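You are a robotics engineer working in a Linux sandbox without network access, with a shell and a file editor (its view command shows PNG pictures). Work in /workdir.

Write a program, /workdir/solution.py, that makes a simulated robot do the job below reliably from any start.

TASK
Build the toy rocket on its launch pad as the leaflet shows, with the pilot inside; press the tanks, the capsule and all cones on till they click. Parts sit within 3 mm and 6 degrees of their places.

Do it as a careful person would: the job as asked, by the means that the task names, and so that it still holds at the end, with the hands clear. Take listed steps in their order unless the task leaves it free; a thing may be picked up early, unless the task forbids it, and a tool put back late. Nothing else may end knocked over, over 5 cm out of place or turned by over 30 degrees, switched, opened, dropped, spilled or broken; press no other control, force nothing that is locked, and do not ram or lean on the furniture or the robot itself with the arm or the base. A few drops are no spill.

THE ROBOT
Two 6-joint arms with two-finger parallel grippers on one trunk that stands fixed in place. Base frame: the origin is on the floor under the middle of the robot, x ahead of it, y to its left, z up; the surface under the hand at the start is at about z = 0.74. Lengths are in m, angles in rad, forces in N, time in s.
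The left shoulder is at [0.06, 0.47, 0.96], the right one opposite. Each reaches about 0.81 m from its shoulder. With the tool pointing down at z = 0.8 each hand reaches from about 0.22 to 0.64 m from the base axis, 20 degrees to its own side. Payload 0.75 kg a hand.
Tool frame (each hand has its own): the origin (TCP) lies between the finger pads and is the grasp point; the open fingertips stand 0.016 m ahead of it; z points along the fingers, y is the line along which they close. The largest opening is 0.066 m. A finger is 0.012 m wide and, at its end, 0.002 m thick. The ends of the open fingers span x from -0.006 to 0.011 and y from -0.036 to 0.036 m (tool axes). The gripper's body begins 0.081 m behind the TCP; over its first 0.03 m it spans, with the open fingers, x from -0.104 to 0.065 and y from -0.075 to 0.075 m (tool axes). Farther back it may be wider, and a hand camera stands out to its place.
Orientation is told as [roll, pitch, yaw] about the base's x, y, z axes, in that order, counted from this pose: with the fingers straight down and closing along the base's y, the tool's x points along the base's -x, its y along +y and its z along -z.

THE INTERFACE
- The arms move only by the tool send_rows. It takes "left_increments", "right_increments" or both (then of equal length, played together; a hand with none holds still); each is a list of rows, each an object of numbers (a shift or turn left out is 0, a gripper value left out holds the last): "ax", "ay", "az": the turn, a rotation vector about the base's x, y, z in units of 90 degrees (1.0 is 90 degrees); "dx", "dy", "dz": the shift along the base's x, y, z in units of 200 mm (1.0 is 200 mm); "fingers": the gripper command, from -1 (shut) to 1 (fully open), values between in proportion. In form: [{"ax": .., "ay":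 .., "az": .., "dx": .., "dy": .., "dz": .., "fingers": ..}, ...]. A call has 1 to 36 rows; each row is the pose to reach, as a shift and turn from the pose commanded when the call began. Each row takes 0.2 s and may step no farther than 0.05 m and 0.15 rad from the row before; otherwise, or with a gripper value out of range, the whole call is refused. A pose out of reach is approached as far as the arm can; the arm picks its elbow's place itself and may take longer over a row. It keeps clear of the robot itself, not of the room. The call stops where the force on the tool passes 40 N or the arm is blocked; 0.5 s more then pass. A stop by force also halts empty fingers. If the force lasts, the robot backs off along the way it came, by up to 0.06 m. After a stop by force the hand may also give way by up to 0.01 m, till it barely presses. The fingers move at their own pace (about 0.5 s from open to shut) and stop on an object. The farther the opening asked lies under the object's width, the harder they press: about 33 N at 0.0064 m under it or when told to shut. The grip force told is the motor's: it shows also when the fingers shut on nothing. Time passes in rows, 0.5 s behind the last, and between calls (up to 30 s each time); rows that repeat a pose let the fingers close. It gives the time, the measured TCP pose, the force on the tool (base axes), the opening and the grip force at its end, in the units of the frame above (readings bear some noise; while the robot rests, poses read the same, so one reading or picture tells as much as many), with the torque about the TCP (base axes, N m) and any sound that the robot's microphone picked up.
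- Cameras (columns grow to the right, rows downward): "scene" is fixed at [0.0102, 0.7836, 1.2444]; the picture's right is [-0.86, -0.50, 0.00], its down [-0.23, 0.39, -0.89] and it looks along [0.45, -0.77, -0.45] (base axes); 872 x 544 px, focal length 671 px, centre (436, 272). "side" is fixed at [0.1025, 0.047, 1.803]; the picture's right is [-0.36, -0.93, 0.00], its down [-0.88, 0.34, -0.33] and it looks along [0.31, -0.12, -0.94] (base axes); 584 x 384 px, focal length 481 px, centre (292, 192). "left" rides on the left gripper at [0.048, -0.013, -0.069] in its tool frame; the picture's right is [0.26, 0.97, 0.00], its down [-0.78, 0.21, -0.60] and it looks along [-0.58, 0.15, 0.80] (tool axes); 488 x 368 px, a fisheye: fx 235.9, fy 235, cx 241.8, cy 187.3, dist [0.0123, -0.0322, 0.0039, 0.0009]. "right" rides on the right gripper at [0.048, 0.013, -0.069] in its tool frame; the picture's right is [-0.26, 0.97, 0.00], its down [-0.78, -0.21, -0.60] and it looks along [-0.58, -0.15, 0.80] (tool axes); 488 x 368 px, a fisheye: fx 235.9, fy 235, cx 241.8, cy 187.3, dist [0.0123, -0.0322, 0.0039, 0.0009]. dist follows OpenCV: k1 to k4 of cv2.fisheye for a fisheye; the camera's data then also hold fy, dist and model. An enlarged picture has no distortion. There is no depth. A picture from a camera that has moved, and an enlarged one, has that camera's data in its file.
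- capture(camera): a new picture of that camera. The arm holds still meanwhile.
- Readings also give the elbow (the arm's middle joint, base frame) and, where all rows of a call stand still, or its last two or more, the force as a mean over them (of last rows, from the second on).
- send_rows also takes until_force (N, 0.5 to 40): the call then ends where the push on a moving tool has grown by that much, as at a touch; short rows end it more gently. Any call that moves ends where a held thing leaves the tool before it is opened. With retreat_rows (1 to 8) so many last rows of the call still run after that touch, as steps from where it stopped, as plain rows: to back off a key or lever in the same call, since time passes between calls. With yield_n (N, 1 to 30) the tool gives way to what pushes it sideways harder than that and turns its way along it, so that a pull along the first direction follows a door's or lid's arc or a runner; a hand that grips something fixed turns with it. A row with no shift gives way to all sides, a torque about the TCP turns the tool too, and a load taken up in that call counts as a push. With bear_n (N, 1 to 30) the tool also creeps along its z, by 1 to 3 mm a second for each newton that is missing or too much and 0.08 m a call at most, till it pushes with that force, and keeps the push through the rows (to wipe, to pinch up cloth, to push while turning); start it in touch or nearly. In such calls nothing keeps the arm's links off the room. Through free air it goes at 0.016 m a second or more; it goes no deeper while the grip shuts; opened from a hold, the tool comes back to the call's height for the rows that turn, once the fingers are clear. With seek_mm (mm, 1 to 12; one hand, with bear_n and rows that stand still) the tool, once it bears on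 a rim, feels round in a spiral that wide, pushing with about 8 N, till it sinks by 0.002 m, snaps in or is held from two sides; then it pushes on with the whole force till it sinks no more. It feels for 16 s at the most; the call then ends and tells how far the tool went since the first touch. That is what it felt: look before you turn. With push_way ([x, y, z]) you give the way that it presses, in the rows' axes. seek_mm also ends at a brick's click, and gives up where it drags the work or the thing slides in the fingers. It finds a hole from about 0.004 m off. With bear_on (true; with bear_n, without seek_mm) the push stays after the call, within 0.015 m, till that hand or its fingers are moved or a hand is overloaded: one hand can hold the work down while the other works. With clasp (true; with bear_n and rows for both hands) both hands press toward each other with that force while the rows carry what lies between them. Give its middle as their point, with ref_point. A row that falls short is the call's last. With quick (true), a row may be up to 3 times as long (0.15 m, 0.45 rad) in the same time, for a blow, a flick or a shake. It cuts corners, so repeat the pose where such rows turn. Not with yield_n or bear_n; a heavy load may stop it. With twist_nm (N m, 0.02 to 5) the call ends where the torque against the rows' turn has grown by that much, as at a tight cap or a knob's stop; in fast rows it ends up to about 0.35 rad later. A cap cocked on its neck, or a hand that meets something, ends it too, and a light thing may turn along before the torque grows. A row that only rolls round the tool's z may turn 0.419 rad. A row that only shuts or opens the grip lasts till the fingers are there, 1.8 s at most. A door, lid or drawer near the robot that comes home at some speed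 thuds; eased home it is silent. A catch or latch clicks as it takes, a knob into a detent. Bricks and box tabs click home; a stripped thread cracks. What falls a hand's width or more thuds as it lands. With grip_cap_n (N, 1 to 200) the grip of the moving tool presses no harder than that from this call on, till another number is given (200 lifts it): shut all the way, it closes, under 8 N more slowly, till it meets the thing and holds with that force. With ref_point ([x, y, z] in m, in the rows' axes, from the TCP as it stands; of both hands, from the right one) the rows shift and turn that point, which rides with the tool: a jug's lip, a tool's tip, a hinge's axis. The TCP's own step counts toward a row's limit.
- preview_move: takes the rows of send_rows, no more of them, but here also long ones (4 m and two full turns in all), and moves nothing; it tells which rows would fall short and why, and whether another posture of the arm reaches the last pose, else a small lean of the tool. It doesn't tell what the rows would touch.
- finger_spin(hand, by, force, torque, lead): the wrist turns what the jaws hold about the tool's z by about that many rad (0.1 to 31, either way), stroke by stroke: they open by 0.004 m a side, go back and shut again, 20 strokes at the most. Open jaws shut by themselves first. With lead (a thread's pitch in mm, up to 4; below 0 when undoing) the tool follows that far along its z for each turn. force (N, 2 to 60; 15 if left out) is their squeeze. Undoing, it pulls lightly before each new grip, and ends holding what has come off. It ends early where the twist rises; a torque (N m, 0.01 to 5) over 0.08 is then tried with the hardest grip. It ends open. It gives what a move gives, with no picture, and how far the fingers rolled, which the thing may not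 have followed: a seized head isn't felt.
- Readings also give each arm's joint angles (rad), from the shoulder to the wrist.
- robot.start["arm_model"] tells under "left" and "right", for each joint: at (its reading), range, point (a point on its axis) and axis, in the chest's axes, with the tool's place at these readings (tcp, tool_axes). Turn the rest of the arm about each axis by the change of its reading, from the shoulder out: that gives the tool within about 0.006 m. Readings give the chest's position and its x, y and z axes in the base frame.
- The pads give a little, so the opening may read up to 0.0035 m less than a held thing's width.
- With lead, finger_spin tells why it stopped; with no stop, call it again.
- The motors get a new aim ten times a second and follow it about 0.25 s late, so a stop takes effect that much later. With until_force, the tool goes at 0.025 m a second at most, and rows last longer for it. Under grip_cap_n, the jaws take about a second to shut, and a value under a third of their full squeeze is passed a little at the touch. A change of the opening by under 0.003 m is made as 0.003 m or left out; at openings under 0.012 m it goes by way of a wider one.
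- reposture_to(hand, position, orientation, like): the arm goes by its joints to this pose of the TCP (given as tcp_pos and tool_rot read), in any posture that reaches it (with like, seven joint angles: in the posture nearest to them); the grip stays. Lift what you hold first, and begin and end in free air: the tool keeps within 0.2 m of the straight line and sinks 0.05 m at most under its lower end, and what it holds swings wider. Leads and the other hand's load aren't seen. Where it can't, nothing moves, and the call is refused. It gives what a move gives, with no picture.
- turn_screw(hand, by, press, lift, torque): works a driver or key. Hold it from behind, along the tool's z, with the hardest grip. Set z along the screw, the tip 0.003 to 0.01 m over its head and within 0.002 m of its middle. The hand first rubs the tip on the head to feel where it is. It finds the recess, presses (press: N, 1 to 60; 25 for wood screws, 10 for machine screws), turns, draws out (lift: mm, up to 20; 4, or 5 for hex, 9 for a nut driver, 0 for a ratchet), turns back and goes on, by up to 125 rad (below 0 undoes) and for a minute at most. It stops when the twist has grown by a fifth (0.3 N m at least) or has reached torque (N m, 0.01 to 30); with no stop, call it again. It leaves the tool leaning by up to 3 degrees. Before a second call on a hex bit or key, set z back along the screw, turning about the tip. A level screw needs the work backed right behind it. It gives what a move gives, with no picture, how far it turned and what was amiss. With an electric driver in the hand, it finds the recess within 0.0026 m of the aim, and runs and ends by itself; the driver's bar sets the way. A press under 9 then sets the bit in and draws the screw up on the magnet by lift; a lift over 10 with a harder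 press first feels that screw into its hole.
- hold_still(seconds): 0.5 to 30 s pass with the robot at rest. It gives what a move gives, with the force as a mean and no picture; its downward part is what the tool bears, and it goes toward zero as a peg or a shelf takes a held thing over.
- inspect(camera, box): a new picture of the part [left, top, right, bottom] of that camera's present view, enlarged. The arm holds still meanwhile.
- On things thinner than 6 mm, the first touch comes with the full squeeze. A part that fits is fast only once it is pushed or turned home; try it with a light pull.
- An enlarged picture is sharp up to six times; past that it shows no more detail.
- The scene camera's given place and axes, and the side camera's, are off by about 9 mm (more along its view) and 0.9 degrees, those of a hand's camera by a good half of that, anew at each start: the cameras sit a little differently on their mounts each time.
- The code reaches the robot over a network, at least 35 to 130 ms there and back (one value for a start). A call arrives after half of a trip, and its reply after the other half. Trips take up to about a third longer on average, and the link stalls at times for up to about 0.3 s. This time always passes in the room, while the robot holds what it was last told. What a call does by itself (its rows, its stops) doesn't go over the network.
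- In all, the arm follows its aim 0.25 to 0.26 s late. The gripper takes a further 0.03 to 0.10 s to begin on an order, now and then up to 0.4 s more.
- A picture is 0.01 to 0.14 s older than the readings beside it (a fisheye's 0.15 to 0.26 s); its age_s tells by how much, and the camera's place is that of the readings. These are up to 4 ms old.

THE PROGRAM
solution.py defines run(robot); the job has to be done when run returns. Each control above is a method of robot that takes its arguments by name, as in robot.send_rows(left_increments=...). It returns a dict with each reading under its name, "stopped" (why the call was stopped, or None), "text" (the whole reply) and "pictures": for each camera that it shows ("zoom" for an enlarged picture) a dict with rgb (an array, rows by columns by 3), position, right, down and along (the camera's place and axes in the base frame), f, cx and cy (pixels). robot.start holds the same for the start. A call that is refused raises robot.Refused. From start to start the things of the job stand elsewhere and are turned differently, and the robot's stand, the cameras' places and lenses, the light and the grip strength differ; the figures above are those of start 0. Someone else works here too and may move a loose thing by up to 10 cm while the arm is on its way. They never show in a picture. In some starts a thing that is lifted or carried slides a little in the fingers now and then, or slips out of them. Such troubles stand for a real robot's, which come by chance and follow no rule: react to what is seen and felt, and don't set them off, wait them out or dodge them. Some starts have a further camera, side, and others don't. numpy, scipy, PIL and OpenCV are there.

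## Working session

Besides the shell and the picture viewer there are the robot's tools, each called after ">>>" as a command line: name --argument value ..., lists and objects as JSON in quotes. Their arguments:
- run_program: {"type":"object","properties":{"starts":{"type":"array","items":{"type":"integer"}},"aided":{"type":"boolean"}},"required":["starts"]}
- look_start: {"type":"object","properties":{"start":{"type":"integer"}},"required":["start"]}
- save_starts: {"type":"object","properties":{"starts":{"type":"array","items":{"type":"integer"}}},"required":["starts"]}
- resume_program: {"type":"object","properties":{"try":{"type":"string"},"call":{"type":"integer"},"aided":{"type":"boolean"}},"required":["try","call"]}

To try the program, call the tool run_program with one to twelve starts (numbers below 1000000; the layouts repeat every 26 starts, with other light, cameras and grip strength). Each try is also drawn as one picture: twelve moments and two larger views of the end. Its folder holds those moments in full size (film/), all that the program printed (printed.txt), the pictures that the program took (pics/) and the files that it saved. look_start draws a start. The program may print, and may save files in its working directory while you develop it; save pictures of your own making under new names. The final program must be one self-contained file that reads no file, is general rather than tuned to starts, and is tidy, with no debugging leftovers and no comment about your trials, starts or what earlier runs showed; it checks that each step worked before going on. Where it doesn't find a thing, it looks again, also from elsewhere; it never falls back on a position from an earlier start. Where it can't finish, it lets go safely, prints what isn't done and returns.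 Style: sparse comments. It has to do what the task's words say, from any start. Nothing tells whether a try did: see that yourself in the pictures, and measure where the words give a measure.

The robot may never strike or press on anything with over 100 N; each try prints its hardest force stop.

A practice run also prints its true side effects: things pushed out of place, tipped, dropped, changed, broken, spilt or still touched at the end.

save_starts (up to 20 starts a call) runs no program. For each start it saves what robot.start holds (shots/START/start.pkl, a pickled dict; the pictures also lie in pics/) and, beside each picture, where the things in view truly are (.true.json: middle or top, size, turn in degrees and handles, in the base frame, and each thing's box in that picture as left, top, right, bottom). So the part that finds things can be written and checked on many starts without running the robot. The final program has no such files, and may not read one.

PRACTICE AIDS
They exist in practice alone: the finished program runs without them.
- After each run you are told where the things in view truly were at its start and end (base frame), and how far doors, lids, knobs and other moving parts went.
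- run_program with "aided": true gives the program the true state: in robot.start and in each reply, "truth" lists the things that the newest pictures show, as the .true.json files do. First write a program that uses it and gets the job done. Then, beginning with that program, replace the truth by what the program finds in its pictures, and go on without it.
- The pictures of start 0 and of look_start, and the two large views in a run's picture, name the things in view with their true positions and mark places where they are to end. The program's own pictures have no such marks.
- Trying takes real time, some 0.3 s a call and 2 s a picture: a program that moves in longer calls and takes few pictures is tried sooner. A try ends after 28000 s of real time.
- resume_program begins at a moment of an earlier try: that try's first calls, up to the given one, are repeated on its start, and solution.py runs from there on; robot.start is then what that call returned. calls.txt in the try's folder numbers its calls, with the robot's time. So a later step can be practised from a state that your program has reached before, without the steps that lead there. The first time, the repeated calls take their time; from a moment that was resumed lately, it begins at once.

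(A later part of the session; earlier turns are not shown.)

>>> run_program --starts '[5,20,25,22,16,27,28,29,33,36,39,43]'

```text
start 5: the program ran to its end; ended at 1757 s after 842 calls; force stops 0; side effects: none; picture: runs/042_start5/film.png
truly, at the start (base frame, m): launch pad middle [0.619, 0.086, 0.768], turned -101.0 degrees; engine bell middle [0.632, 0.504, 0.755], turned 160.0 degrees; tail section middle [0.468, 0.365, 0.773], turned -90.0 degrees; rocket fin middle [0.465, -0.144, 0.777], turned -90.0 degrees; rocket fin middle [0.465, -0.264, 0.777], turned -90.0 degrees; rocket fin middle [0.517, -0.145, 0.777], turned -90.0 degrees; rocket fin middle [0.517, -0.265, 0.777], turned -90.0 degrees; side booster middle [0.646, -0.107, 0.805], turned -90.0 degrees; side booster middle [0.645, -0.307, 0.805], turned -90.0 degrees; booster yoke middle [0.603, -0.206, 0.763], turned -90.0 degrees; toy pilot middle [0.631, 0.374, 0.762], turned -16.0 degrees; fuel tank middle [0.468, 0.277, 0.774], turned -90.0 degrees; booster cone middle [0.429, -0.362, 0.755], turned 36.0 degrees; booster cone middle [0.533, -0.35, 0.759], turned -86.0 degrees; oxygen tank middle [0.461, 0.509, 0.766], turned 122.0 degrees; adapter cone middle [0.552, 0.365, 0.761], turned -90.0 degrees
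truly, at the end (base frame, m): launch pad middle [0.435, 0.049, 0.768], turned 116.0 degrees; engine bell middle [0.435, 0.05, 0.766], turned -123.0 degrees; tail section middle [0.435, 0.049, 0.803], turned 116.0 degrees; rocket fin middle [0.422, 0.013, 0.788], turned -109.0 degrees; rocket fin middle [0.399, 0.061, 0.788], turned 161.0 degrees; rocket fin middle [0.448, 0.085, 0.788], turned 71.0 degrees; rocket fin middle [0.471, 0.036, 0.788], turned -19.0 degrees; side booster middle [0.417, 0.086, 0.815], turned -75.0 degrees; side booster middle [0.453, 0.012, 0.815], turned -50.0 degrees; booster yoke middle [0.435, 0.049, 0.863], turned -64.0 degrees; toy pilot middle [0.435, 0.049, 0.948], turned 72.0 degrees; fuel tank middle [0.435, 0.049, 0.848], turned -155.0 degrees; booster cone middle [0.453, 0.012, 0.881], turned -147.0 degrees; booster cone middle [0.417, 0.086, 0.881], turned -173.0 degrees; oxygen tank middle [0.435, 0.049, 0.887], turned -17.0 degrees; adapter cone middle [0.435, 0.049, 0.913], turned -50.0 degrees
17 built; 11 troubles; ALL DONE

start 20: the program ran to its end; ended at 884 s after 232 calls; force stops 0; side effects: none; picture: runs/042_start20/film.png
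truly, at the start (base frame, m): launch pad middle [0.506, -0.044, 0.768], turned -126.0 degrees; engine bell middle [0.477, 0.386, 0.756], turned 4.0 degrees; tail section middle [0.424, 0.272, 0.773], turned -99.0 degrees; rocket fin middle [0.421, -0.291, 0.777], turned -86.0 degrees; rocket fin middle [0.43, -0.411, 0.777], turned -86.0 degrees; rocket fin middle [0.473, -0.287, 0.777], turned -86.0 degrees; rocket fin middle [0.482, -0.407, 0.777], turned -86.0 degrees; side booster middle [0.598, -0.239, 0.805], turned -86.0 degrees; side booster middle [0.613, -0.439, 0.805], turned -86.0 degrees; booster yoke middle [0.563, -0.342, 0.763], turned -86.0 degrees; toy pilot middle [0.484, 0.315, 0.762], turned 77.0 degrees; fuel tank middle [0.41, 0.185, 0.774], turned -99.0 degrees; booster cone middle [0.367, -0.277, 0.758], turned -12.0 degrees; booster cone middle [0.52, -0.461, 0.761], turned 12.0 degrees; oxygen tank middle [0.634, 0.355, 0.767], turned 10.0 degrees; adapter cone middle [0.507, 0.259, 0.761], turned -99.0 degrees
truly, at the end (base frame, m): launch pad middle [0.396, -0.021, 0.768], turned 144.0 degrees; engine bell middle [0.396, -0.022, 0.766], turned 12.0 degrees; tail section middle [0.392, 0.03, 0.783], turned -53.0 degrees; rocket fin middle [0.421, -0.291, 0.777], turned -86.0 degrees; rocket fin middle [0.43, -0.411, 0.777], turned -86.0 degrees; rocket fin middle [0.473, -0.287, 0.777], turned -86.0 degrees; rocket fin middle [0.482, -0.407, 0.777], turned -86.0 degrees; side booster middle [0.598, -0.239, 0.805], turned -86.0 degrees; side booster middle [0.613, -0.439, 0.805], turned -86.0 degrees; booster yoke middle [0.563, -0.342, 0.763], turned -86.0 degrees; toy pilot middle [0.484, 0.315, 0.762], turned 77.0 degrees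; fuel tank middle [0.41, 0.185, 0.774], turned -99.0 degrees; booster cone middle [0.367, -0.277, 0.758], turned -12.0 degrees; booster cone middle [0.52, -0.461, 0.761], turned 12.0 degrees; oxygen tank middle [0.634, 0.355, 0.767], turned 10.0 degrees; adapter cone middle [0.507, 0.259, 0.761], turned -99.0 degrees
1 built; 8 troubles; 
  File "/workdir/src/h_job.py", line 664, in persist
    raise Trouble(last)
vis.Trouble: the tail is not where it was

start 25: the program ran to its end; ended at 1249 s after 705 calls; force stops 0; side effects: none; picture: runs/042_start25/film.png
truly, at the start (base frame, m): launch pad middle [0.573, 0.097, 0.768], turned -53.0 degrees; engine bell middle [0.454, 0.5, 0.756], turned 158.0 degrees; tail section middle [0.486, 0.415, 0.773], turned -98.0 degrees; rocket fin middle [0.465, -0.112, 0.777], turned -88.0 degrees; rocket fin middle [0.469, -0.232, 0.777], turned -88.0 degrees; rocket fin middle [0.517, -0.11, 0.777], turned -88.0 degrees; rocket fin middle [0.521, -0.23, 0.777], turned -88.0 degrees; side booster middle [0.644, -0.068, 0.805], turned -88.0 degrees; side booster middle [0.65, -0.268, 0.805], turned -88.0 degrees; booster yoke middle [0.605, -0.169, 0.763], turned -88.0 degrees; toy pilot middle [0.626, 0.437, 0.762], turned 154.0 degrees; fuel tank middle [0.474, 0.328, 0.774], turned -98.0 degrees; booster cone middle [0.626, -0.315, 0.758], turned -4.0 degrees; booster cone middle [0.467, -0.306, 0.761], turned -176.0 degrees; oxygen tank middle [0.604, 0.549, 0.765], turned -167.0 degrees; adapter cone middle [0.569, 0.404, 0.761], turned -98.0 degrees
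truly, at the end (base frame, m): launch pad middle [0.435, 0.076, 0.768], turned -69.0 degrees; engine bell middle [0.435, 0.076, 0.766], turned 35.0 degrees; tail section middle [0.435, 0.076, 0.803], turned 111.0 degrees; rocket fin middle [0.4, 0.092, 0.788], turned 156.0 degrees; rocket fin middle [0.47, 0.061, 0.788], turned -24.0 degrees; rocket fin middle [0.419, 0.042, 0.788], turned -114.0 degrees; rocket fin middle [0.451, 0.111, 0.788], turned 66.0 degrees; side booster middle [0.45, 0.038, 0.815], turned -36.0 degrees; side booster middle [0.421, 0.115, 0.815], turned 9.0 degrees; booster yoke middle [0.435, 0.076, 0.863], turned -69.0 degrees; fuel tank middle [0.435, 0.076, 0.848], turned -151.0 degrees; booster cone middle [0.45, 0.038, 0.881], turned 90.0 degrees; booster cone middle [0.421, 0.115, 0.881], turned -49.0 degrees; oxygen tank middle [0.435, 0.076, 0.887], turned 89.0 degrees; adapter cone middle [0.435, 0.076, 0.913], turned -151.0 degrees; crew capsule middle [0.435, 0.076, 0.935], turned -105.0 degrees
17 built; 3 troubles; ALL DONE

start 22: the program ran to its end; ended at 1321 s after 700 calls; force stops 0; side effects: none; picture: runs/042_start22/film.png
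truly, at the start (base frame, m): launch pad middle [0.545, -0.049, 0.768], turned -111.0 degrees; engine bell middle [0.608, 0.411, 0.754], turned 74.0 degrees; tail section middle [0.474, 0.311, 0.773], turned 100.0 degrees; rocket fin middle [0.46, -0.257, 0.777], turned -89.0 degrees; rocket fin middle [0.461, -0.377, 0.777], turned -89.0 degrees; rocket fin middle [0.512, -0.257, 0.777], turned -89.0 degrees; rocket fin middle [0.513, -0.377, 0.777], turned -89.0 degrees; side booster middle [0.639, -0.217, 0.805], turned -89.0 degrees; side booster middle [0.641, -0.417, 0.805], turned -89.0 degrees; booster yoke middle [0.598, -0.317, 0.763], turned -89.0 degrees; toy pilot middle [0.635, 0.31, 0.762], turned -91.0 degrees; fuel tank middle [0.466, 0.182, 0.774], turned -91.0 degrees; booster cone middle [0.573, -0.218, 0.761], turned -89.0 degrees; booster cone middle [0.437, -0.433, 0.761], turned -157.0 degrees; oxygen tank middle [0.69, 0.347, 0.766], turned 78.0 degrees; adapter cone middle [0.565, 0.307, 0.761], turned 41.0 degrees
truly, at the end (base frame, m): launch pad middle [0.427, -0.013, 0.768], turned 142.0 degrees; engine bell middle [0.427, -0.013, 0.766], turned -148.0 degrees; tail section middle [0.427, -0.013, 0.803], turned -38.0 degrees; rocket fin middle [0.464, -0.009, 0.788], turned 7.0 degrees; rocket fin middle [0.431, -0.051, 0.788], turned -83.0 degrees; rocket fin middle [0.422, 0.025, 0.788], turned 97.0 degrees; rocket fin middle [0.389, -0.018, 0.788], turned -173.0 degrees; side booster middle [0.459, -0.038, 0.815], turned -22.0 degrees; side booster middle [0.394, 0.012, 0.815], turned 136.0 degrees; booster yoke middle [0.426, -0.013, 0.863], turned -38.0 degrees; toy pilot middle [0.427, -0.014, 0.948], turned -149.0 degrees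; fuel tank middle [0.427, -0.013, 0.848], turned -69.0 degrees; booster cone middle [0.459, -0.038, 0.881], turned -53.0 degrees; booster cone middle [0.394, 0.012, 0.881], turned -138.0 degrees; oxygen tank middle [0.427, -0.013, 0.887], turned 57.0 degrees; adapter cone middle [0.427, -0.013, 0.913], turned 62.0 degrees
17 built; 3 troubles; ALL DONE

start 16: the program ran to its end; ended at 1577 s after 826 calls; force stops 2, the hardest at 42 N; side effects: rocket high is still touched; picture: runs/042_start16/film.png
truly, at the start (base frame, m): launch pad middle [0.534, -0.004, 0.768], turned -97.0 degrees; engine bell middle [0.371, 0.379, 0.755], turned -114.0 degrees; tail section middle [0.426, 0.26, 0.773], turned -89.0 degrees; rocket fin middle [0.427, -0.25, 0.777], turned -92.0 degrees; rocket fin middle [0.423, -0.37, 0.777], turned -92.0 degrees; rocket fin middle [0.479, -0.252, 0.777], turned -92.0 degrees; rocket fin middle [0.475, -0.372, 0.777], turned -92.0 degrees; side booster middle [0.608, -0.219, 0.805], turned -92.0 degrees; side booster middle [0.601, -0.418, 0.805], turned -92.0 degrees; booster yoke middle [0.563, -0.317, 0.763], turned -92.0 degrees; toy pilot middle [0.567, 0.171, 0.762], turned 153.0 degrees; fuel tank middle [0.427, 0.172, 0.774], turned -89.0 degrees; booster cone middle [0.542, -0.216, 0.761], turned -92.0 degrees; booster cone middle [0.457, -0.461, 0.758], turned -105.0 degrees; oxygen tank middle [0.599, 0.379, 0.767], turned 136.0 degrees; adapter cone middle [0.51, 0.261, 0.761], turned -89.0 degrees
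truly, at the end (base frame, m): launch pad middle [0.36, 0.035, 0.768], turned 88.0 degrees; engine bell middle [0.36, 0.035, 0.766], turned 109.0 degrees; tail section middle [0.36, 0.035, 0.803], turned 88.0 degrees; rocket fin middle [0.388, 0.061, 0.788], turned 43.0 degrees; rocket fin middle [0.335, 0.063, 0.788], turned 133.0 degrees; rocket fin middle [0.387, 0.008, 0.789], turned -45.0 degrees; rocket fin middle [0.332, 0.009, 0.789], turned -137.0 degrees; side booster middle [0.361, 0.076, 0.816], turned -164.0 degrees; side booster middle [0.36, -0.005, 0.816], turned -143.0 degrees; booster yoke middle [0.361, 0.036, 0.863], turned -90.0 degrees; toy pilot middle [0.566, 0.171, 0.762], turned 153.0 degrees; fuel tank middle [0.36, 0.036, 0.848], turned 146.0 degrees; booster cone middle [0.361, -0.005, 0.882], turned -65.0 degrees; booster cone middle [0.361, 0.076, 0.881], turned 6.0 degrees; oxygen tank middle [0.362, 0.038, 0.898], turned 103.0 degrees; adapter cone middle [0.509, 0.261, 0.761], turned -89.0 degrees
12 built; 11 troubles; on the tool passed its limit at 42 N (the readings are from after the stop); the commanded pose is now the measured one

start 27: the program ran to its end; ended at 1440 s after 736 calls; force stops 0; side effects: none; picture: runs/042_start27/film.png
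truly, at the start (base frame, m): launch pad middle [0.605, 0.034, 0.768], turned -82.0 degrees; engine bell middle [0.655, 0.422, 0.756], turned -158.0 degrees; tail section middle [0.46, 0.292, 0.773], turned -82.0 degrees; rocket fin middle [0.466, -0.18, 0.777], turned -95.0 degrees; rocket fin middle [0.455, -0.3, 0.777], turned -95.0 degrees; rocket fin middle [0.517, -0.185, 0.777], turned -95.0 degrees; rocket fin middle [0.507, -0.304, 0.777], turned -95.0 degrees; side booster middle [0.648, -0.157, 0.805], turned -95.0 degrees; side booster middle [0.631, -0.357, 0.805], turned -95.0 degrees; booster yoke middle [0.598, -0.253, 0.763], turned -95.0 degrees; toy pilot middle [0.559, 0.366, 0.762], turned 41.0 degrees; fuel tank middle [0.472, 0.205, 0.774], turned -82.0 degrees; booster cone middle [0.582, -0.152, 0.761], turned -95.0 degrees; booster cone middle [0.463, -0.411, 0.755], turned -149.0 degrees; oxygen tank middle [0.537, 0.43, 0.767], turned 41.0 degrees; adapter cone middle [0.543, 0.303, 0.761], turned -82.0 degrees
truly, at the end (base frame, m): launch pad middle [0.418, -0.005, 0.768], turned 147.0 degrees; engine bell middle [0.419, -0.005, 0.766], turned -11.0 degrees; tail section middle [0.419, -0.006, 0.803], turned 148.0 degrees; rocket fin middle [0.427, -0.043, 0.788], turned -77.0 degrees; rocket fin middle [0.456, 0.003, 0.788], turned 13.0 degrees; rocket fin middle [0.411, 0.032, 0.788], turned 103.0 degrees; rocket fin middle [0.381, -0.014, 0.788], turned -167.0 degrees; side booster middle [0.384, 0.017, 0.815], turned -111.0 degrees; side booster middle [0.453, -0.027, 0.815], turned -53.0 degrees; booster yoke middle [0.419, -0.005, 0.863], turned -33.0 degrees; toy pilot middle [0.546, 0.372, 0.762], turned 41.0 degrees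; fuel tank middle [0.419, -0.006, 0.848], turned -55.0 degrees; booster cone middle [0.384, 0.017, 0.881], turned -111.0 degrees; booster cone middle [0.453, -0.027, 0.881], turned 163.0 degrees; oxygen tank middle [0.419, -0.006, 0.887], turned 38.0 degrees; adapter cone middle [0.419, -0.006, 0.913], turned -61.0 degrees
15 built; 9 troubles;   File "/workdir/src/h_job.py", line 664, in persist
    raise Trouble(last)
vis.Trouble: the pilot is not where it was

start 28: the program ran to its end; ended at 1478 s after 753 calls; force stops 0; side effects: none; picture: runs/042_start28/film.png
truly, at the start (base frame, m): launch pad middle [0.54, -0.008, 0.768], turned -70.0 degrees; engine bell middle [0.437, 0.408, 0.754], turned 126.0 degrees; tail section middle [0.468, 0.265, 0.773], turned -90.0 degrees; rocket fin middle [0.454, -0.244, 0.777], turned -88.0 degrees; rocket fin middle [0.459, -0.364, 0.777], turned -88.0 degrees; rocket fin middle [0.506, -0.242, 0.777], turned -88.0 degrees; rocket fin middle [0.511, -0.362, 0.777], turned -88.0 degrees; side booster middle [0.633, -0.198, 0.805], turned -88.0 degrees; side booster middle [0.641, -0.398, 0.805], turned -88.0 degrees; booster yoke middle [0.595, -0.299, 0.763], turned -88.0 degrees; toy pilot middle [0.634, 0.309, 0.762], turned -90.0 degrees; fuel tank middle [0.468, 0.177, 0.774], turned -90.0 degrees; booster cone middle [0.409, -0.424, 0.758], turned -64.0 degrees; booster cone middle [0.547, -0.444, 0.759], turned 85.0 degrees; oxygen tank middle [0.539, 0.395, 0.767], turned 77.0 degrees; adapter cone middle [0.576, 0.292, 0.761], turned -52.0 degrees
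truly, at the end (base frame, m): launch pad middle [0.419, -0.031, 0.768], turned 141.0 degrees; engine bell middle [0.419, -0.031, 0.766], turned 163.0 degrees; tail section middle [0.418, -0.031, 0.803], turned 141.0 degrees; rocket fin middle [0.456, -0.026, 0.788], turned 6.0 degrees; rocket fin middle [0.38, -0.035, 0.788], turned -174.0 degrees; rocket fin middle [0.414, 0.007, 0.788], turned 96.0 degrees; rocket fin middle [0.422, -0.069, 0.788], turned -84.0 degrees; side booster middle [0.386, -0.005, 0.815], turned -94.0 degrees; side booster middle [0.451, -0.057, 0.815], turned -21.0 degrees; booster yoke middle [0.418, -0.031, 0.863], turned 141.0 degrees; toy pilot middle [0.419, -0.031, 0.948], turned -2.0 degrees; fuel tank middle [0.418, -0.031, 0.848], turned -159.0 degrees; booster cone middle [0.386, -0.005, 0.881], turned -87.0 degrees; booster cone middle [0.451, -0.057, 0.881], turned 170.0 degrees; oxygen tank middle [0.418, -0.031, 0.887], turned 79.0 degrees; adapter cone middle [0.418, -0.031, 0.913], turned -135.0 degrees
17 built; 7 troubles; ALL DONE

start 29: the program ran to its end; ended at 1650 s after 815 calls; force stops 1, the hardest at 40 N; side effects: none; picture: runs/042_start29/film.png
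truly, at the start (base frame, m): launch pad middle [0.394, -0.096, 0.768], turned -73.0 degrees; engine bell middle [0.27, 0.284, 0.755], turned 154.0 degrees; tail section middle [0.322, 0.217, 0.773], turned -90.0 degrees; rocket fin middle [0.334, -0.291, 0.777], turned -107.0 degrees; rocket fin middle [0.298, -0.406, 0.777], turned -107.0 degrees; rocket fin middle [0.383, -0.307, 0.777], turned -107.0 degrees; rocket fin middle [0.347, -0.421, 0.777], turned -107.0 degrees; side booster middle [0.517, -0.308, 0.805], turned -107.0 degrees; side booster middle [0.457, -0.499, 0.805], turned -107.0 degrees; booster yoke middle [0.447, -0.391, 0.763], turned -107.0 degrees; toy pilot middle [0.464, 0.122, 0.762], turned 157.0 degrees; fuel tank middle [0.322, 0.129, 0.774], turned -90.0 degrees; booster cone middle [0.454, -0.289, 0.761], turned -107.0 degrees; booster cone middle [0.368, -0.49, 0.761], turned 138.0 degrees; oxygen tank middle [0.511, 0.342, 0.767], turned -12.0 degrees; adapter cone middle [0.436, 0.274, 0.761], turned -16.0 degrees
truly, at the end (base frame, m): launch pad middle [0.374, -0.032, 0.768], turned -26.0 degrees; engine bell middle [0.374, -0.033, 0.766], turned -106.0 degrees; tail section middle [0.374, -0.033, 0.803], turned -25.0 degrees; rocket fin middle [0.41, -0.02, 0.788], turned 20.0 degrees; rocket fin middle [0.338, -0.045, 0.788], turned -160.0 degrees; rocket fin middle [0.361, 0.003, 0.788], turned 110.0 degrees; rocket fin middle [0.387, -0.068, 0.788], turned -70.0 degrees; side booster middle [0.411, -0.05, 0.815], turned -132.0 degrees; side booster middle [0.337, -0.014, 0.815], turned -118.0 degrees; booster yoke middle [0.374, -0.032, 0.863], turned 154.0 degrees; toy pilot middle [0.373, -0.033, 0.948], turned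 111.0 degrees; fuel tank middle [0.374, -0.033, 0.848], turned -41.0 degrees; booster cone middle [0.337, -0.014, 0.881], turned -160.0 degrees; booster cone middle [0.411, -0.05, 0.881], turned -82.0 degrees; oxygen tank middle [0.374, -0.033, 0.887], turned -80.0 degrees; adapter cone middle [0.374, -0.033, 0.913], turned -127.0 degrees
17 built; 8 troubles; ALL DONE

start 33: the program ran to its end; ended at 1107 s after 631 calls; force stops 0; side effects: none; picture: runs/042_start33/film.png
truly, at the start (base frame, m): launch pad middle [0.526, 0.017, 0.768], turned -96.0 degrees; engine bell middle [0.407, 0.362, 0.754], turned -48.0 degrees; tail section middle [0.473, 0.259, 0.773], turned -86.0 degrees; rocket fin middle [0.478, -0.201, 0.777], turned -108.0 degrees; rocket fin middle [0.44, -0.315, 0.777], turned -108.0 degrees; rocket fin middle [0.527, -0.217, 0.777], turned -108.0 degrees; rocket fin middle [0.49, -0.331, 0.777], turned -108.0 degrees; side booster middle [0.661, -0.22, 0.805], turned -108.0 degrees; side booster middle [0.599, -0.41, 0.805], turned -108.0 degrees; booster yoke middle [0.59, -0.302, 0.763], turned -108.0 degrees; toy pilot middle [0.62, 0.173, 0.762], turned 136.0 degrees; fuel tank middle [0.479, 0.171, 0.774], turned -86.0 degrees; booster cone middle [0.598, -0.199, 0.761], turned -108.0 degrees; booster cone middle [0.498, -0.403, 0.761], turned 144.0 degrees; oxygen tank middle [0.597, 0.347, 0.767], turned 12.0 degrees; adapter cone middle [0.557, 0.265, 0.761], turned -86.0 degrees
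truly, at the end (base frame, m): launch pad middle [0.425, -0.017, 0.768], turned 146.0 degrees; engine bell middle [0.425, -0.017, 0.766], turned -180.0 degrees; tail section middle [0.425, -0.017, 0.803], turned 146.0 degrees; rocket fin middle [0.462, -0.01, 0.788], turned 11.0 degrees; rocket fin middle [0.387, -0.025, 0.788], turned -169.0 degrees; rocket fin middle [0.418, 0.02, 0.788], turned 101.0 degrees; rocket fin middle [0.432, -0.055, 0.788], turned -79.0 degrees; side booster middle [0.391, 0.006, 0.815], turned -110.0 degrees; side booster middle [0.459, -0.04, 0.815], turned -37.0 degrees; booster yoke middle [0.425, -0.017, 0.863], turned -34.0 degrees; toy pilot middle [0.424, -0.017, 0.948], turned 86.0 degrees; fuel tank middle [0.425, -0.017, 0.848], turned -134.0 degrees; booster cone middle [0.391, 0.006, 0.881], turned -109.0 degrees; booster cone middle [0.459, -0.04, 0.881], turned 97.0 degrees; oxygen tank middle [0.425, -0.017, 0.887], turned 8.0 degrees; adapter cone middle [0.425, -0.017, 0.913], turned -73.0 degrees
17 built; 1 troubles; ALL DONE

start 36: the program ran to its end; ended at 904 s after 538 calls; force stops 0; side effects: none; picture: runs/042_start36/film.png
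truly, at the start (base frame, m): launch pad middle [0.578, -0.041, 0.768], turned -75.0 degrees; engine bell middle [0.431, 0.338, 0.756], turned 84.0 degrees; tail section middle [0.468, 0.265, 0.773], turned -90.0 degrees; rocket fin middle [0.475, -0.253, 0.777], turned -100.0 degrees; rocket fin middle [0.453, -0.371, 0.777], turned -100.0 degrees; rocket fin middle [0.526, -0.262, 0.777], turned -100.0 degrees; rocket fin middle [0.504, -0.38, 0.777], turned -100.0 degrees; side booster middle [0.659, -0.247, 0.805], turned -100.0 degrees; side booster middle [0.623, -0.444, 0.805], turned -100.0 degrees; booster yoke middle [0.599, -0.338, 0.763], turned -100.0 degrees; toy pilot middle [0.634, 0.309, 0.762], turned -90.0 degrees; fuel tank middle [0.468, 0.177, 0.774], turned -90.0 degrees; booster cone middle [0.414, -0.277, 0.758], turned -61.0 degrees; booster cone middle [0.453, -0.459, 0.758], turned -122.0 degrees; oxygen tank middle [0.67, 0.381, 0.767], turned -76.0 degrees; adapter cone middle [0.552, 0.265, 0.761], turned -90.0 degrees
truly, at the end (base frame, m): launch pad middle [0.422, -0.022, 0.768], turned 145.0 degrees; engine bell middle [0.423, -0.022, 0.766], turned -41.0 degrees; tail section middle [0.422, -0.022, 0.803], turned 145.0 degrees; rocket fin middle [0.415, 0.015, 0.788], turned 100.0 degrees; rocket fin middle [0.384, -0.029, 0.788], turned -170.0 degrees; rocket fin middle [0.459, -0.015, 0.788], turned 10.0 degrees; rocket fin middle [0.429, -0.06, 0.788], turned -80.0 degrees; side booster middle [0.456, -0.046, 0.815], turned -35.0 degrees; side booster middle [0.747, -0.619, 0.753], turned 108.0 degrees; booster yoke middle [0.602, -0.339, 0.763], turned -100.0 degrees; toy pilot middle [0.634, 0.309, 0.762], turned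 -90.0 degrees; fuel tank middle [0.422, -0.022, 0.848], turned -140.0 degrees; booster cone middle [0.415, -0.278, 0.758], turned -62.0 degrees; booster cone middle [0.456, -0.46, 0.759], turned -125.0 degrees; oxygen tank middle [0.67, 0.381, 0.767], turned -76.0 degrees; adapter cone middle [0.552, 0.265, 0.761], turned -90.0 degrees
8 built; 9 troubles; rkdir/src/h_job.py", line 664, in persist
    raise Trouble(last)
vis.Trouble: the fingers do not get round the booster

start 39: the program ran to its end; ended at 976 s after 557 calls; force stops 0; side effects: none; picture: runs/042_start39/film.png
truly, at the start (base frame, m): launch pad middle [0.46, -0.025, 0.768], turned -82.0 degrees; engine bell middle [0.377, 0.404, 0.754], turned 134.0 degrees; tail section middle [0.368, 0.255, 0.773], turned -100.0 degrees; rocket fin middle [0.381, -0.218, 0.777], turned -96.0 degrees; rocket fin middle [0.369, -0.338, 0.777], turned -96.0 degrees; rocket fin middle [0.433, -0.224, 0.777], turned -96.0 degrees; rocket fin middle [0.42, -0.343, 0.777], turned -96.0 degrees; side booster middle [0.564, -0.199, 0.805], turned -96.0 degrees; side booster middle [0.543, -0.398, 0.805], turned -96.0 degrees; booster yoke middle [0.512, -0.294, 0.763], turned -96.0 degrees; toy pilot middle [0.508, 0.265, 0.762], turned 39.0 degrees; fuel tank middle [0.353, 0.169, 0.774], turned -100.0 degrees; booster cone middle [0.369, -0.399, 0.761], turned -117.0 degrees; booster cone middle [0.31, -0.411, 0.758], turned -22.0 degrees; oxygen tank middle [0.499, 0.363, 0.767], turned 38.0 degrees; adapter cone middle [0.546, 0.143, 0.761], turned 165.0 degrees
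truly, at the end (base frame, m): launch pad middle [0.371, -0.004, 0.768], turned 151.0 degrees; engine bell middle [0.371, -0.005, 0.766], turned 168.0 degrees; tail section middle [0.371, -0.005, 0.803], turned 151.0 degrees; rocket fin middle [0.381, -0.042, 0.788], turned -74.0 degrees; rocket fin middle [0.334, -0.015, 0.788], turned -164.0 degrees; rocket fin middle [0.36, 0.032, 0.788], turned 106.0 degrees; rocket fin middle [0.407, 0.006, 0.788], turned 16.0 degrees; side booster middle [0.335, 0.016, 0.815], turned -65.0 degrees; side booster middle [0.407, -0.024, 0.815], turned -5.0 degrees; booster yoke middle [0.371, -0.004, 0.863], turned -29.0 degrees; toy pilot middle [0.371, -0.005, 0.948], turned -37.0 degrees; fuel tank middle [0.371, -0.005, 0.848], turned -173.0 degrees; booster cone middle [0.407, -0.024, 0.881], turned 155.0 degrees; booster cone middle [0.335, 0.016, 0.881], turned 113.0 degrees; oxygen tank middle [0.371, -0.005, 0.887], turned -35.0 degrees; adapter cone middle [0.371, -0.005, 0.913], turned 122.0 degrees
17 built; 0 troubles; ALL DONE

start 43: the program ran to its end; ended at 780 s after 261 calls; force stops 0; side effects: toy rocket leaflet is still touched; picture: runs/042_start43/film.png
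truly, at the start (base frame, m): launch pad middle [0.483, -0.036, 0.768], turned -88.0 degrees; engine bell middle [0.327, 0.402, 0.754], turned 114.0 degrees; tail section middle [0.354, 0.253, 0.773], turned -95.0 degrees; rocket fin middle [0.357, -0.257, 0.777], turned -88.0 degrees; rocket fin middle [0.362, -0.377, 0.777], turned -88.0 degrees; rocket fin middle [0.409, -0.255, 0.777], turned -88.0 degrees; rocket fin middle [0.414, -0.375, 0.777], turned -88.0 degrees; side booster middle [0.535, -0.211, 0.805], turned -88.0 degrees; side booster middle [0.543, -0.411, 0.805], turned -88.0 degrees; booster yoke middle [0.497, -0.313, 0.763], turned -88.0 degrees; toy pilot middle [0.406, 0.158, 0.762], turned -83.0 degrees; fuel tank middle [0.346, 0.165, 0.774], turned -95.0 degrees; booster cone middle [0.305, -0.361, 0.758], turned 161.0 degrees; booster cone middle [0.41, -0.459, 0.759], turned -166.0 degrees; oxygen tank middle [0.501, 0.365, 0.767], turned 83.0 degrees; adapter cone middle [0.438, 0.245, 0.761], turned -95.0 degrees
truly, at the end (base frame, m): launch pad middle [0.393, -0.016, 0.768], turned -36.0 degrees; engine bell middle [0.393, -0.016, 0.766], turned -59.0 degrees; tail section middle [0.39, -0.151, 0.766], turned -143.0 degrees; rocket fin middle [0.357, -0.257, 0.777], turned -88.0 degrees; rocket fin middle [0.362, -0.377, 0.777], turned -88.0 degrees; rocket fin middle [0.409, -0.255, 0.777], turned -88.0 degrees; rocket fin middle [0.414, -0.375, 0.777], turned -88.0 degrees; side booster middle [0.535, -0.211, 0.805], turned -88.0 degrees; side booster middle [0.543, -0.411, 0.805], turned -88.0 degrees; booster yoke middle [0.497, -0.313, 0.763], turned -88.0 degrees; toy pilot middle [0.406, 0.158, 0.762], turned -83.0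 degrees; fuel tank middle [0.346, 0.165, 0.774], turned -95.0 degrees; booster cone middle [0.305, -0.361, 0.758], turned 161.0 degrees; booster cone middle [0.41, -0.459, 0.759], turned -166.0 degrees; oxygen tank middle [0.501, 0.365, 0.767], turned 83.0 degrees; adapter cone middle [0.438, 0.245, 0.761], turned -95.0 degrees
1 built; 9 troubles; 
  File "/workdir/src/h_job.py", line 664, in persist
    raise Trouble(last)
vis.Trouble: the tail is not where it was
```

```bash
cd /workdir; cp dev/solution_037.py solution.py; for s in 5 20 16 27 28 29 36 43; do echo "## $s"; grep -E "^drops|DROPPED|Trouble:|^==" runs/042_start$s/log.txt | grep -v "on purpose" | awk '/^==/{last=$2" "$4; next} {if(last!="")print "  @"last; last=""; print}' | sed -E 's/ +/ /g' | cut -c1-120 | uniq -c; done;  awk '/== bell/{p=1} p' runs/042_start20/log.txt | sed 's/array//g' | cut -c1-190 | head -48
```

```text
## 5
      1 drops [['bell', 'here', 0.2], ['cone', 'here', 0.35], ['oxygen', 'here', 0.2], ['adapter', 'here', 0.2], ['capsule', 'he
      1  @pad 54
      1 DROPPED ['bell', 'here', 0.2] [0.6277 0.5052 0.7425] [0.6252 0.5099 0.8092]
      1  @yoke 414
      1 DROPPED ['cone', 'here', 0.35] [ 0.5351 -0.3429 0.7445] [ 0.5358 -0.346 0.8296]
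      1 Trouble: the cone lies otherwise than it seemed.
      1  @cone 520
      1 DROPPED ['oxygen', 'here', 0.2] [0.4563 0.509 0.7449] [0.4576 0.5137 0.8369]
      1  @oxygen 581
      1 DROPPED ['adapter', 'here', 0.2] [0.5482 0.3681 0.7451] [0.5385 0.3745 0.8267]
      1  @adapter 645
      1 DROPPED ['capsule', 'here', 0.2] [0.5491 0.2813 0.7456] [0.5462 0.2892 0.8176]
      1 Trouble: the capsule is not where it was.
      1  @capsule 702
      1 DROPPED ['pilot', 'here', 0.35] [0.6289 0.3773 0.7432] [0.6172 0.386 0.8142]
      2 Trouble: the pilot is not where it was.
      1 Trouble: the pilot lies otherwise than it seemed.
## 20
      1 drops [['yoke', 'here', 0.2], ['cone', 'here', 0.35], ['adapter', 'here', 0.2]]
      1  @bell 77
      1 Trouble: the left arm stopped in row 23 (left hand): the held thing left the tool; the commanded pose is now the measure
      3 Trouble: no tail is in sight.
      1 Trouble: the tail is not where it was.
      2 Trouble: no tail is in sight.
      1 Trouble: the tail is not where it was.
      1 vis.Trouble: the tail is not where it was
## 16
      1 drops [['bell', 'here', 0.2], ['yoke', 'here', 0.2], ['oxygen', 'here', 0.2], ['pilot', 'here', 0.35], ['nose', 'here', 
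      1  @pad 45
      1 DROPPED ['bell', 'here', 0.2] [0.373 0.3773 0.7472] [0.3728 0.3755 0.8381]
      1  @booster 352
      1 DROPPED ['yoke', 'here', 0.2] [ 0.562 -0.3203 0.7617] [ 0.5615 -0.3228 0.835 ]
      1 Trouble: the yoke and the rocket do not show as they should.
      1  @cone 495
      1 DROPPED ['oxygen', 'here', 0.2] [0.6001 0.3755 0.7467] [0.5955 0.3798 0.8167]
      1 Trouble: the oxygen and the rocket do not show as they should.
      2 Trouble: the oxygen does not go in.
      1 Trouble: the oxygen and the rocket do not show as they should.
      1 Trouble: the oxygen does not go in.
      1 Trouble: the right arm stopped in row 3 (right hand): the force on the tool passed its limit at 40 N (the readings are f
      1 Trouble: the right arm stopped in row 5 (right hand): the force on the tool passed its limit at 42 N (the readings are f
      1 vis.Trouble: the right arm stopped in row 5 (right hand): the force on the tool passed its limit at 42 N (the readings a
## 27
      1 drops [['adapter', 'here', 0.2], ['pilot', 'here', 0.35]]
      1  @oxygen 492
      1 DROPPED ['adapter', 'here', 0.2] [0.5427 0.3008 0.7468] [0.5392 0.2979 0.828 ]
      1  @capsule 580
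      1 DROPPED ['pilot', 'here', 0.35] [0.5539 0.3615 0.7457] [0.548 0.3686 0.8225]
      7 Trouble: the pilot is not where it was.
      1 vis.Trouble: the pilot is not where it was
## 28
      1 drops [['fuel', 'here', 0.15], ['yoke', 'here', 0.2], ['oxygen', 'here', 0.2], ['pilot', 'here', 0.35], ['nose', 'here',
      1  @fin 267
      1 DROPPED ['fuel', 'here', 0.15] [0.4674 0.1818 0.746 ] [0.4688 0.1847 0.8301]
      1  @booster 376
      1 DROPPED ['yoke', 'here', 0.2] [ 0.6029 -0.2923 0.7591] [ 0.5959 -0.2988 0.8306]
      1  @cone 493
      1 DROPPED ['oxygen', 'here', 0.2] [0.5349 0.4006 0.7473] [0.5349 0.3954 0.832 ]
      1  @capsule 607
      1 DROPPED ['pilot', 'here', 0.35] [0.6319 0.3151 0.7454] [0.6227 0.3208 0.8141]
      1 Trouble: the pilot is not where it was.
      1 Trouble: the pilot lies otherwise than it seemed.
      1  @pilot 706
      1 DROPPED ['nose', 'here', 0.25] [0.653 0.2606 0.7447] [0.6443 0.2574 0.8068]
## 29
      1 drops [['tail', 'here', 0.15], ['cone', 'here', 0.35], ['pilot', 'here', 0.35], ['nose', 'here', 0.25]]
      1  @bell 76
      1 DROPPED ['tail', 'here', 0.15] [0.3182 0.2154 0.7467] [0.3203 0.2089 0.8388]
      1  @fin 162
      1 Trouble: the right arm stopped in row 5 (right hand): the held thing left the tool; the commanded pose is now the measur
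      1  @yoke 479
      1 DROPPED ['cone', 'here', 0.35] [ 0.4558 -0.286 0.7459] [ 0.4567 -0.2841 0.834 ]
      1  @capsule 670
      1 Trouble: the left arm stopped in row 1 (left hand): the force on the tool passed its limit at 40 N (the readings are fro
      2 Trouble: the pilot is not where it was.
      1 Trouble: the pilot lies otherwise than it seemed.
      1  @pilot 764
      1 DROPPED ['nose', 'here', 0.25] [0.5056 0.2 0.746 ] [0.5003 0.1996 0.8281]
## 36
      1 drops [['booster', 'here', 0.2], ['yoke', 'here', 0.2], ['adapter', 'here', 0.2], ['nose', 'here', 0.25]]
      1  @fuel 318
      1 DROPPED ['booster', 'here', 0.2] [ 0.6211 -0.4473 0.7443] [ 0.5845 -0.4586 0.8238]
      1  @booster 368
      8 Trouble: the fingers do not get round the booster.
      1 vis.Trouble: the fingers do not get round the booster
## 43
      1 drops [['tail', 'here', 0.15], ['adapter', 'here', 0.2]]
      1  @explored 34
      1 Trouble: the pad is not where it was.
      1  @bell 79
      1 DROPPED ['tail', 'here', 0.15] [0.3489 0.2534 0.7466] [0.3514 0.2498 0.8386]
      2 Trouble: the tail and the rocket do not show as they should.
      5 Trouble: the tail is not where it was.
      1 vis.Trouble: the tail is not where it was
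== bell call 77 cpu 31 wall 218 mem 258
     sight tail 0.75 [-0.4 -1.   1.3 -0.5  0.7 -0.1]
     sight tail 0.75 [-0.1 -0.1 -0.2  0.   0.1 -0.1]
     miss [-1.4 -0.6 -2.1] True
     sight tail 0.75 [-0.1 -0.1 -0.1  0.   0.  -0. ]
     miss [1.6 0.7 0.3] True
     sight tail 0.69 [-0.3  0.1  0.3 -0.1 -0.   0.1]
     sunk [1.  0.2 1.8]
     width 49.8 of 52
   [92 send_rows] stopped in row 23 (left hand): the held thing left the tool; the commanded pose is now the measured one
Trouble: the left arm stopped in row 23 (left hand): the held thing left the tool; the commanded pose is now the measured one.
     fallen [(0.24, ([0.33 , 0.183, 0.772]), 0), (0.24, ([0.336, 0.204, 0.772]), 0), (0.2, ([0.342, 0.237, 0.772]), 0), (0.19, ([0.345, 0.258, 0.772]), 0), (0.39, ([0.329, 0.195, 0.76 ]), 10
     fallen [(0.31, ([ 0.267, -0.627,  0.772]), 0), (0.32, ([ 0.276, -0.603,  0.772]), 0), (0.35, ([ 0.315, -0.588,  0.772]), 0), (0.3, ([ 0.261, -0.648,  0.772]), 0), (0.37, ([ 0.272, -0.62
Trouble: no tail is in sight.
     fallen [(0.21, ([0.339, 0.216, 0.772]), 0), (0.22, ([0.333, 0.183, 0.772]), 0), (0.21, ([0.342, 0.237, 0.772]), 0), (0.21, ([0.429, 0.372, 0.772]), 0), (0.35, ([0.337, 0.213, 0.771]), 8
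     fallen [(0.3, ([ 0.264, -0.63 ,  0.772]), 0), (0.3, ([ 0.273, -0.609,  0.772]), 0), (0.36, ([ 0.33 , -0.669,  0.772]), 0), (0.35, ([ 0.291, -0.669,  0.772]), 0), (0.35, ([ 0.272, -0.622
Trouble: no tail is in sight.
     fallen [(0.24, ([0.33 , 0.183, 0.772]), 0), (0.23, ([0.426, 0.372, 0.772]), 0), (0.2, ([0.339, 0.246, 0.772]), 0), (0.23, ([0.336, 0.213, 0.772]), 0), (0.26, ([0.334, 0.181, 0.771]), 76
     fallen [(0.31, ([ 0.267, -0.627,  0.772]), 0), (0.33, ([ 0.315, -0.582,  0.772]), 0), (0.31, ([ 0.273, -0.606,  0.772]), 0), (0.36, ([ 0.333, -0.669,  0.772]), 0), (0.35, ([ 0.272, -0.6
Trouble: no tail is in sight.
     fallen [(0.25, ([0.426, 0.372, 0.772]), 0), (0.25, ([0.33 , 0.18 , 0.772]), 0), (0.21, ([0.342, 0.234, 0.772]), 0), (0.22, ([0.333, 0.21 , 0.772]), 0), (0.36, ([0.412, 0.36 , 0.773]), 9
     fallen [(0.31, ([ 0.267, -0.63 ,  0.772]), 0), (0.32, ([ 0.273, -0.609,  0.772]), 0), (0.32, ([ 0.315, -0.582,  0.772]), 0), (0.37, ([ 0.333, -0.669,  0.772]), 0), (0.48, ([ 0.269, -0.6
     spare 742.2 0.052000000000000005 usual 413.3 [[-0.006, 0.007, 1.0, 0.308], [0.216, 0.976, -0.005, -0.661], [-0.976, 0.216, -0.007, 0.771]]
     sight tail 0.39 [ -1.8  18.9   0.9   2.5  -1.3 -33.5]
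Trouble: the tail is not where it was.
     fallen [(0.24, ([0.33 , 0.183, 0.772]), 0), (0.23, ([0.333, 0.204, 0.772]), 0), (0.23, ([0.339, 0.225, 0.772]), 0), (0.27, ([0.423, 0.369, 0.772]), 0), (0.37, ([0.33 , 0.181, 0.764]), 9
     fallen [(0.29, ([ 0.264, -0.63 ,  0.772]), 0), (0.29, ([ 0.276, -0.606,  0.772]), 0), (0.33, ([ 0.315, -0.588,  0.772]), 0), (0.34, ([ 0.333, -0.666,  0.772]), 0), (0.38, ([ 0.272, -0.6
Trouble: no tail is in sight.
     fallen [(0.24, ([0.33 , 0.183, 0.772]), 0), (0.22, ([0.336, 0.228, 0.772]), 0), (0.18, ([0.339, 0.249, 0.772]), 0), (0.23, ([0.429, 0.372, 0.772]), 0), (0.38, ([0.328, 0.189, 0.764]), 1
     fallen [(0.32, ([ 0.267, -0.63 ,  0.772]), 0), (0.33, ([ 0.33 , -0.669,  0.772]), 0), (0.3, ([ 0.273, -0.609,  0.772]), 0), (0.39, ([ 0.291, -0.669,  0.772]), 0), (0.47, ([ 0.275, -0.62
Trouble: no tail is in sight.
     fallen [(0.25, ([0.426, 0.372, 0.772]), 0), (0.21, ([0.336, 0.201, 0.772]), 0), (0.2, ([0.339, 0.246, 0.772]), 0), (0.22, ([0.336, 0.225, 0.772]), 0), (0.35, ([0.409, 0.362, 0.772]), 86
     fallen [(0.33, ([ 0.267, -0.627,  0.772]), 0), (0.29, ([ 0.276, -0.606,  0.772]), 0), (0.32, ([ 0.33 , -0.669,  0.772]), 0), (0.33, ([ 0.315, -0.585,  0.772]), 0), (0.49, ([ 0.271, -0.6
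     spare 638.8 0.052000000000000005 usual 622.2 [[0.371, -0.027, 0.928, 0.242], [0.922, -0.106, -0.372, -0.627], [0.109, 0.994, -0.014, 0.761]]
     sight tail 0.25 [ -0.  -31.  -23.4  -2.5  -9.   25.2]
Trouble: the tail is not where it was.
Traceback (most recent call last):
  File "solution.py", line 39, in run
    job.persist(job.add,kind,s); save(job,kind.name)
    ~~~~~~~~~~~^^^^^^^^^^^^^^^^
  File "/workdir/src/h_job.py", line 664, in persist
    raise Trouble(last)
vis.Trouble: the tail is not where it was
```

```bash
cd /workdir; ls; wc -l solution.py src/*; cmp solution.py dev/solution_037.py && echo same_as_037; ls runs | tail -30
```

```text
__pycache__
build.py
dev
last.sh
mont.py
ov.py
pics
runs
shots
solution.py
src
start0
t_reach.py
t_top.py
truth.py
v
  1974 solution.py
   104 src/a_geom.py
   188 src/b_shapes.py
    82 src/c_models.py
   227 src/d_vision.py
   286 src/e_arm.py
   218 src/f_search.py
   215 src/g_plan.py
   700 src/h_job.py
  3994 total
same_as_037
040_start2
040_start21
040_start3
040_start4
040_start7
040_start8
041_start11
041_start12
041_start14
041_start16
041_start18
041_start20
041_start22
041_start25
041_start4
041_start5
041_start6
041_start9
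042_start16
042_start20
042_start22
042_start25
042_start27
042_start28
042_start29
042_start33
042_start36
042_start39
042_start43
042_start5
```

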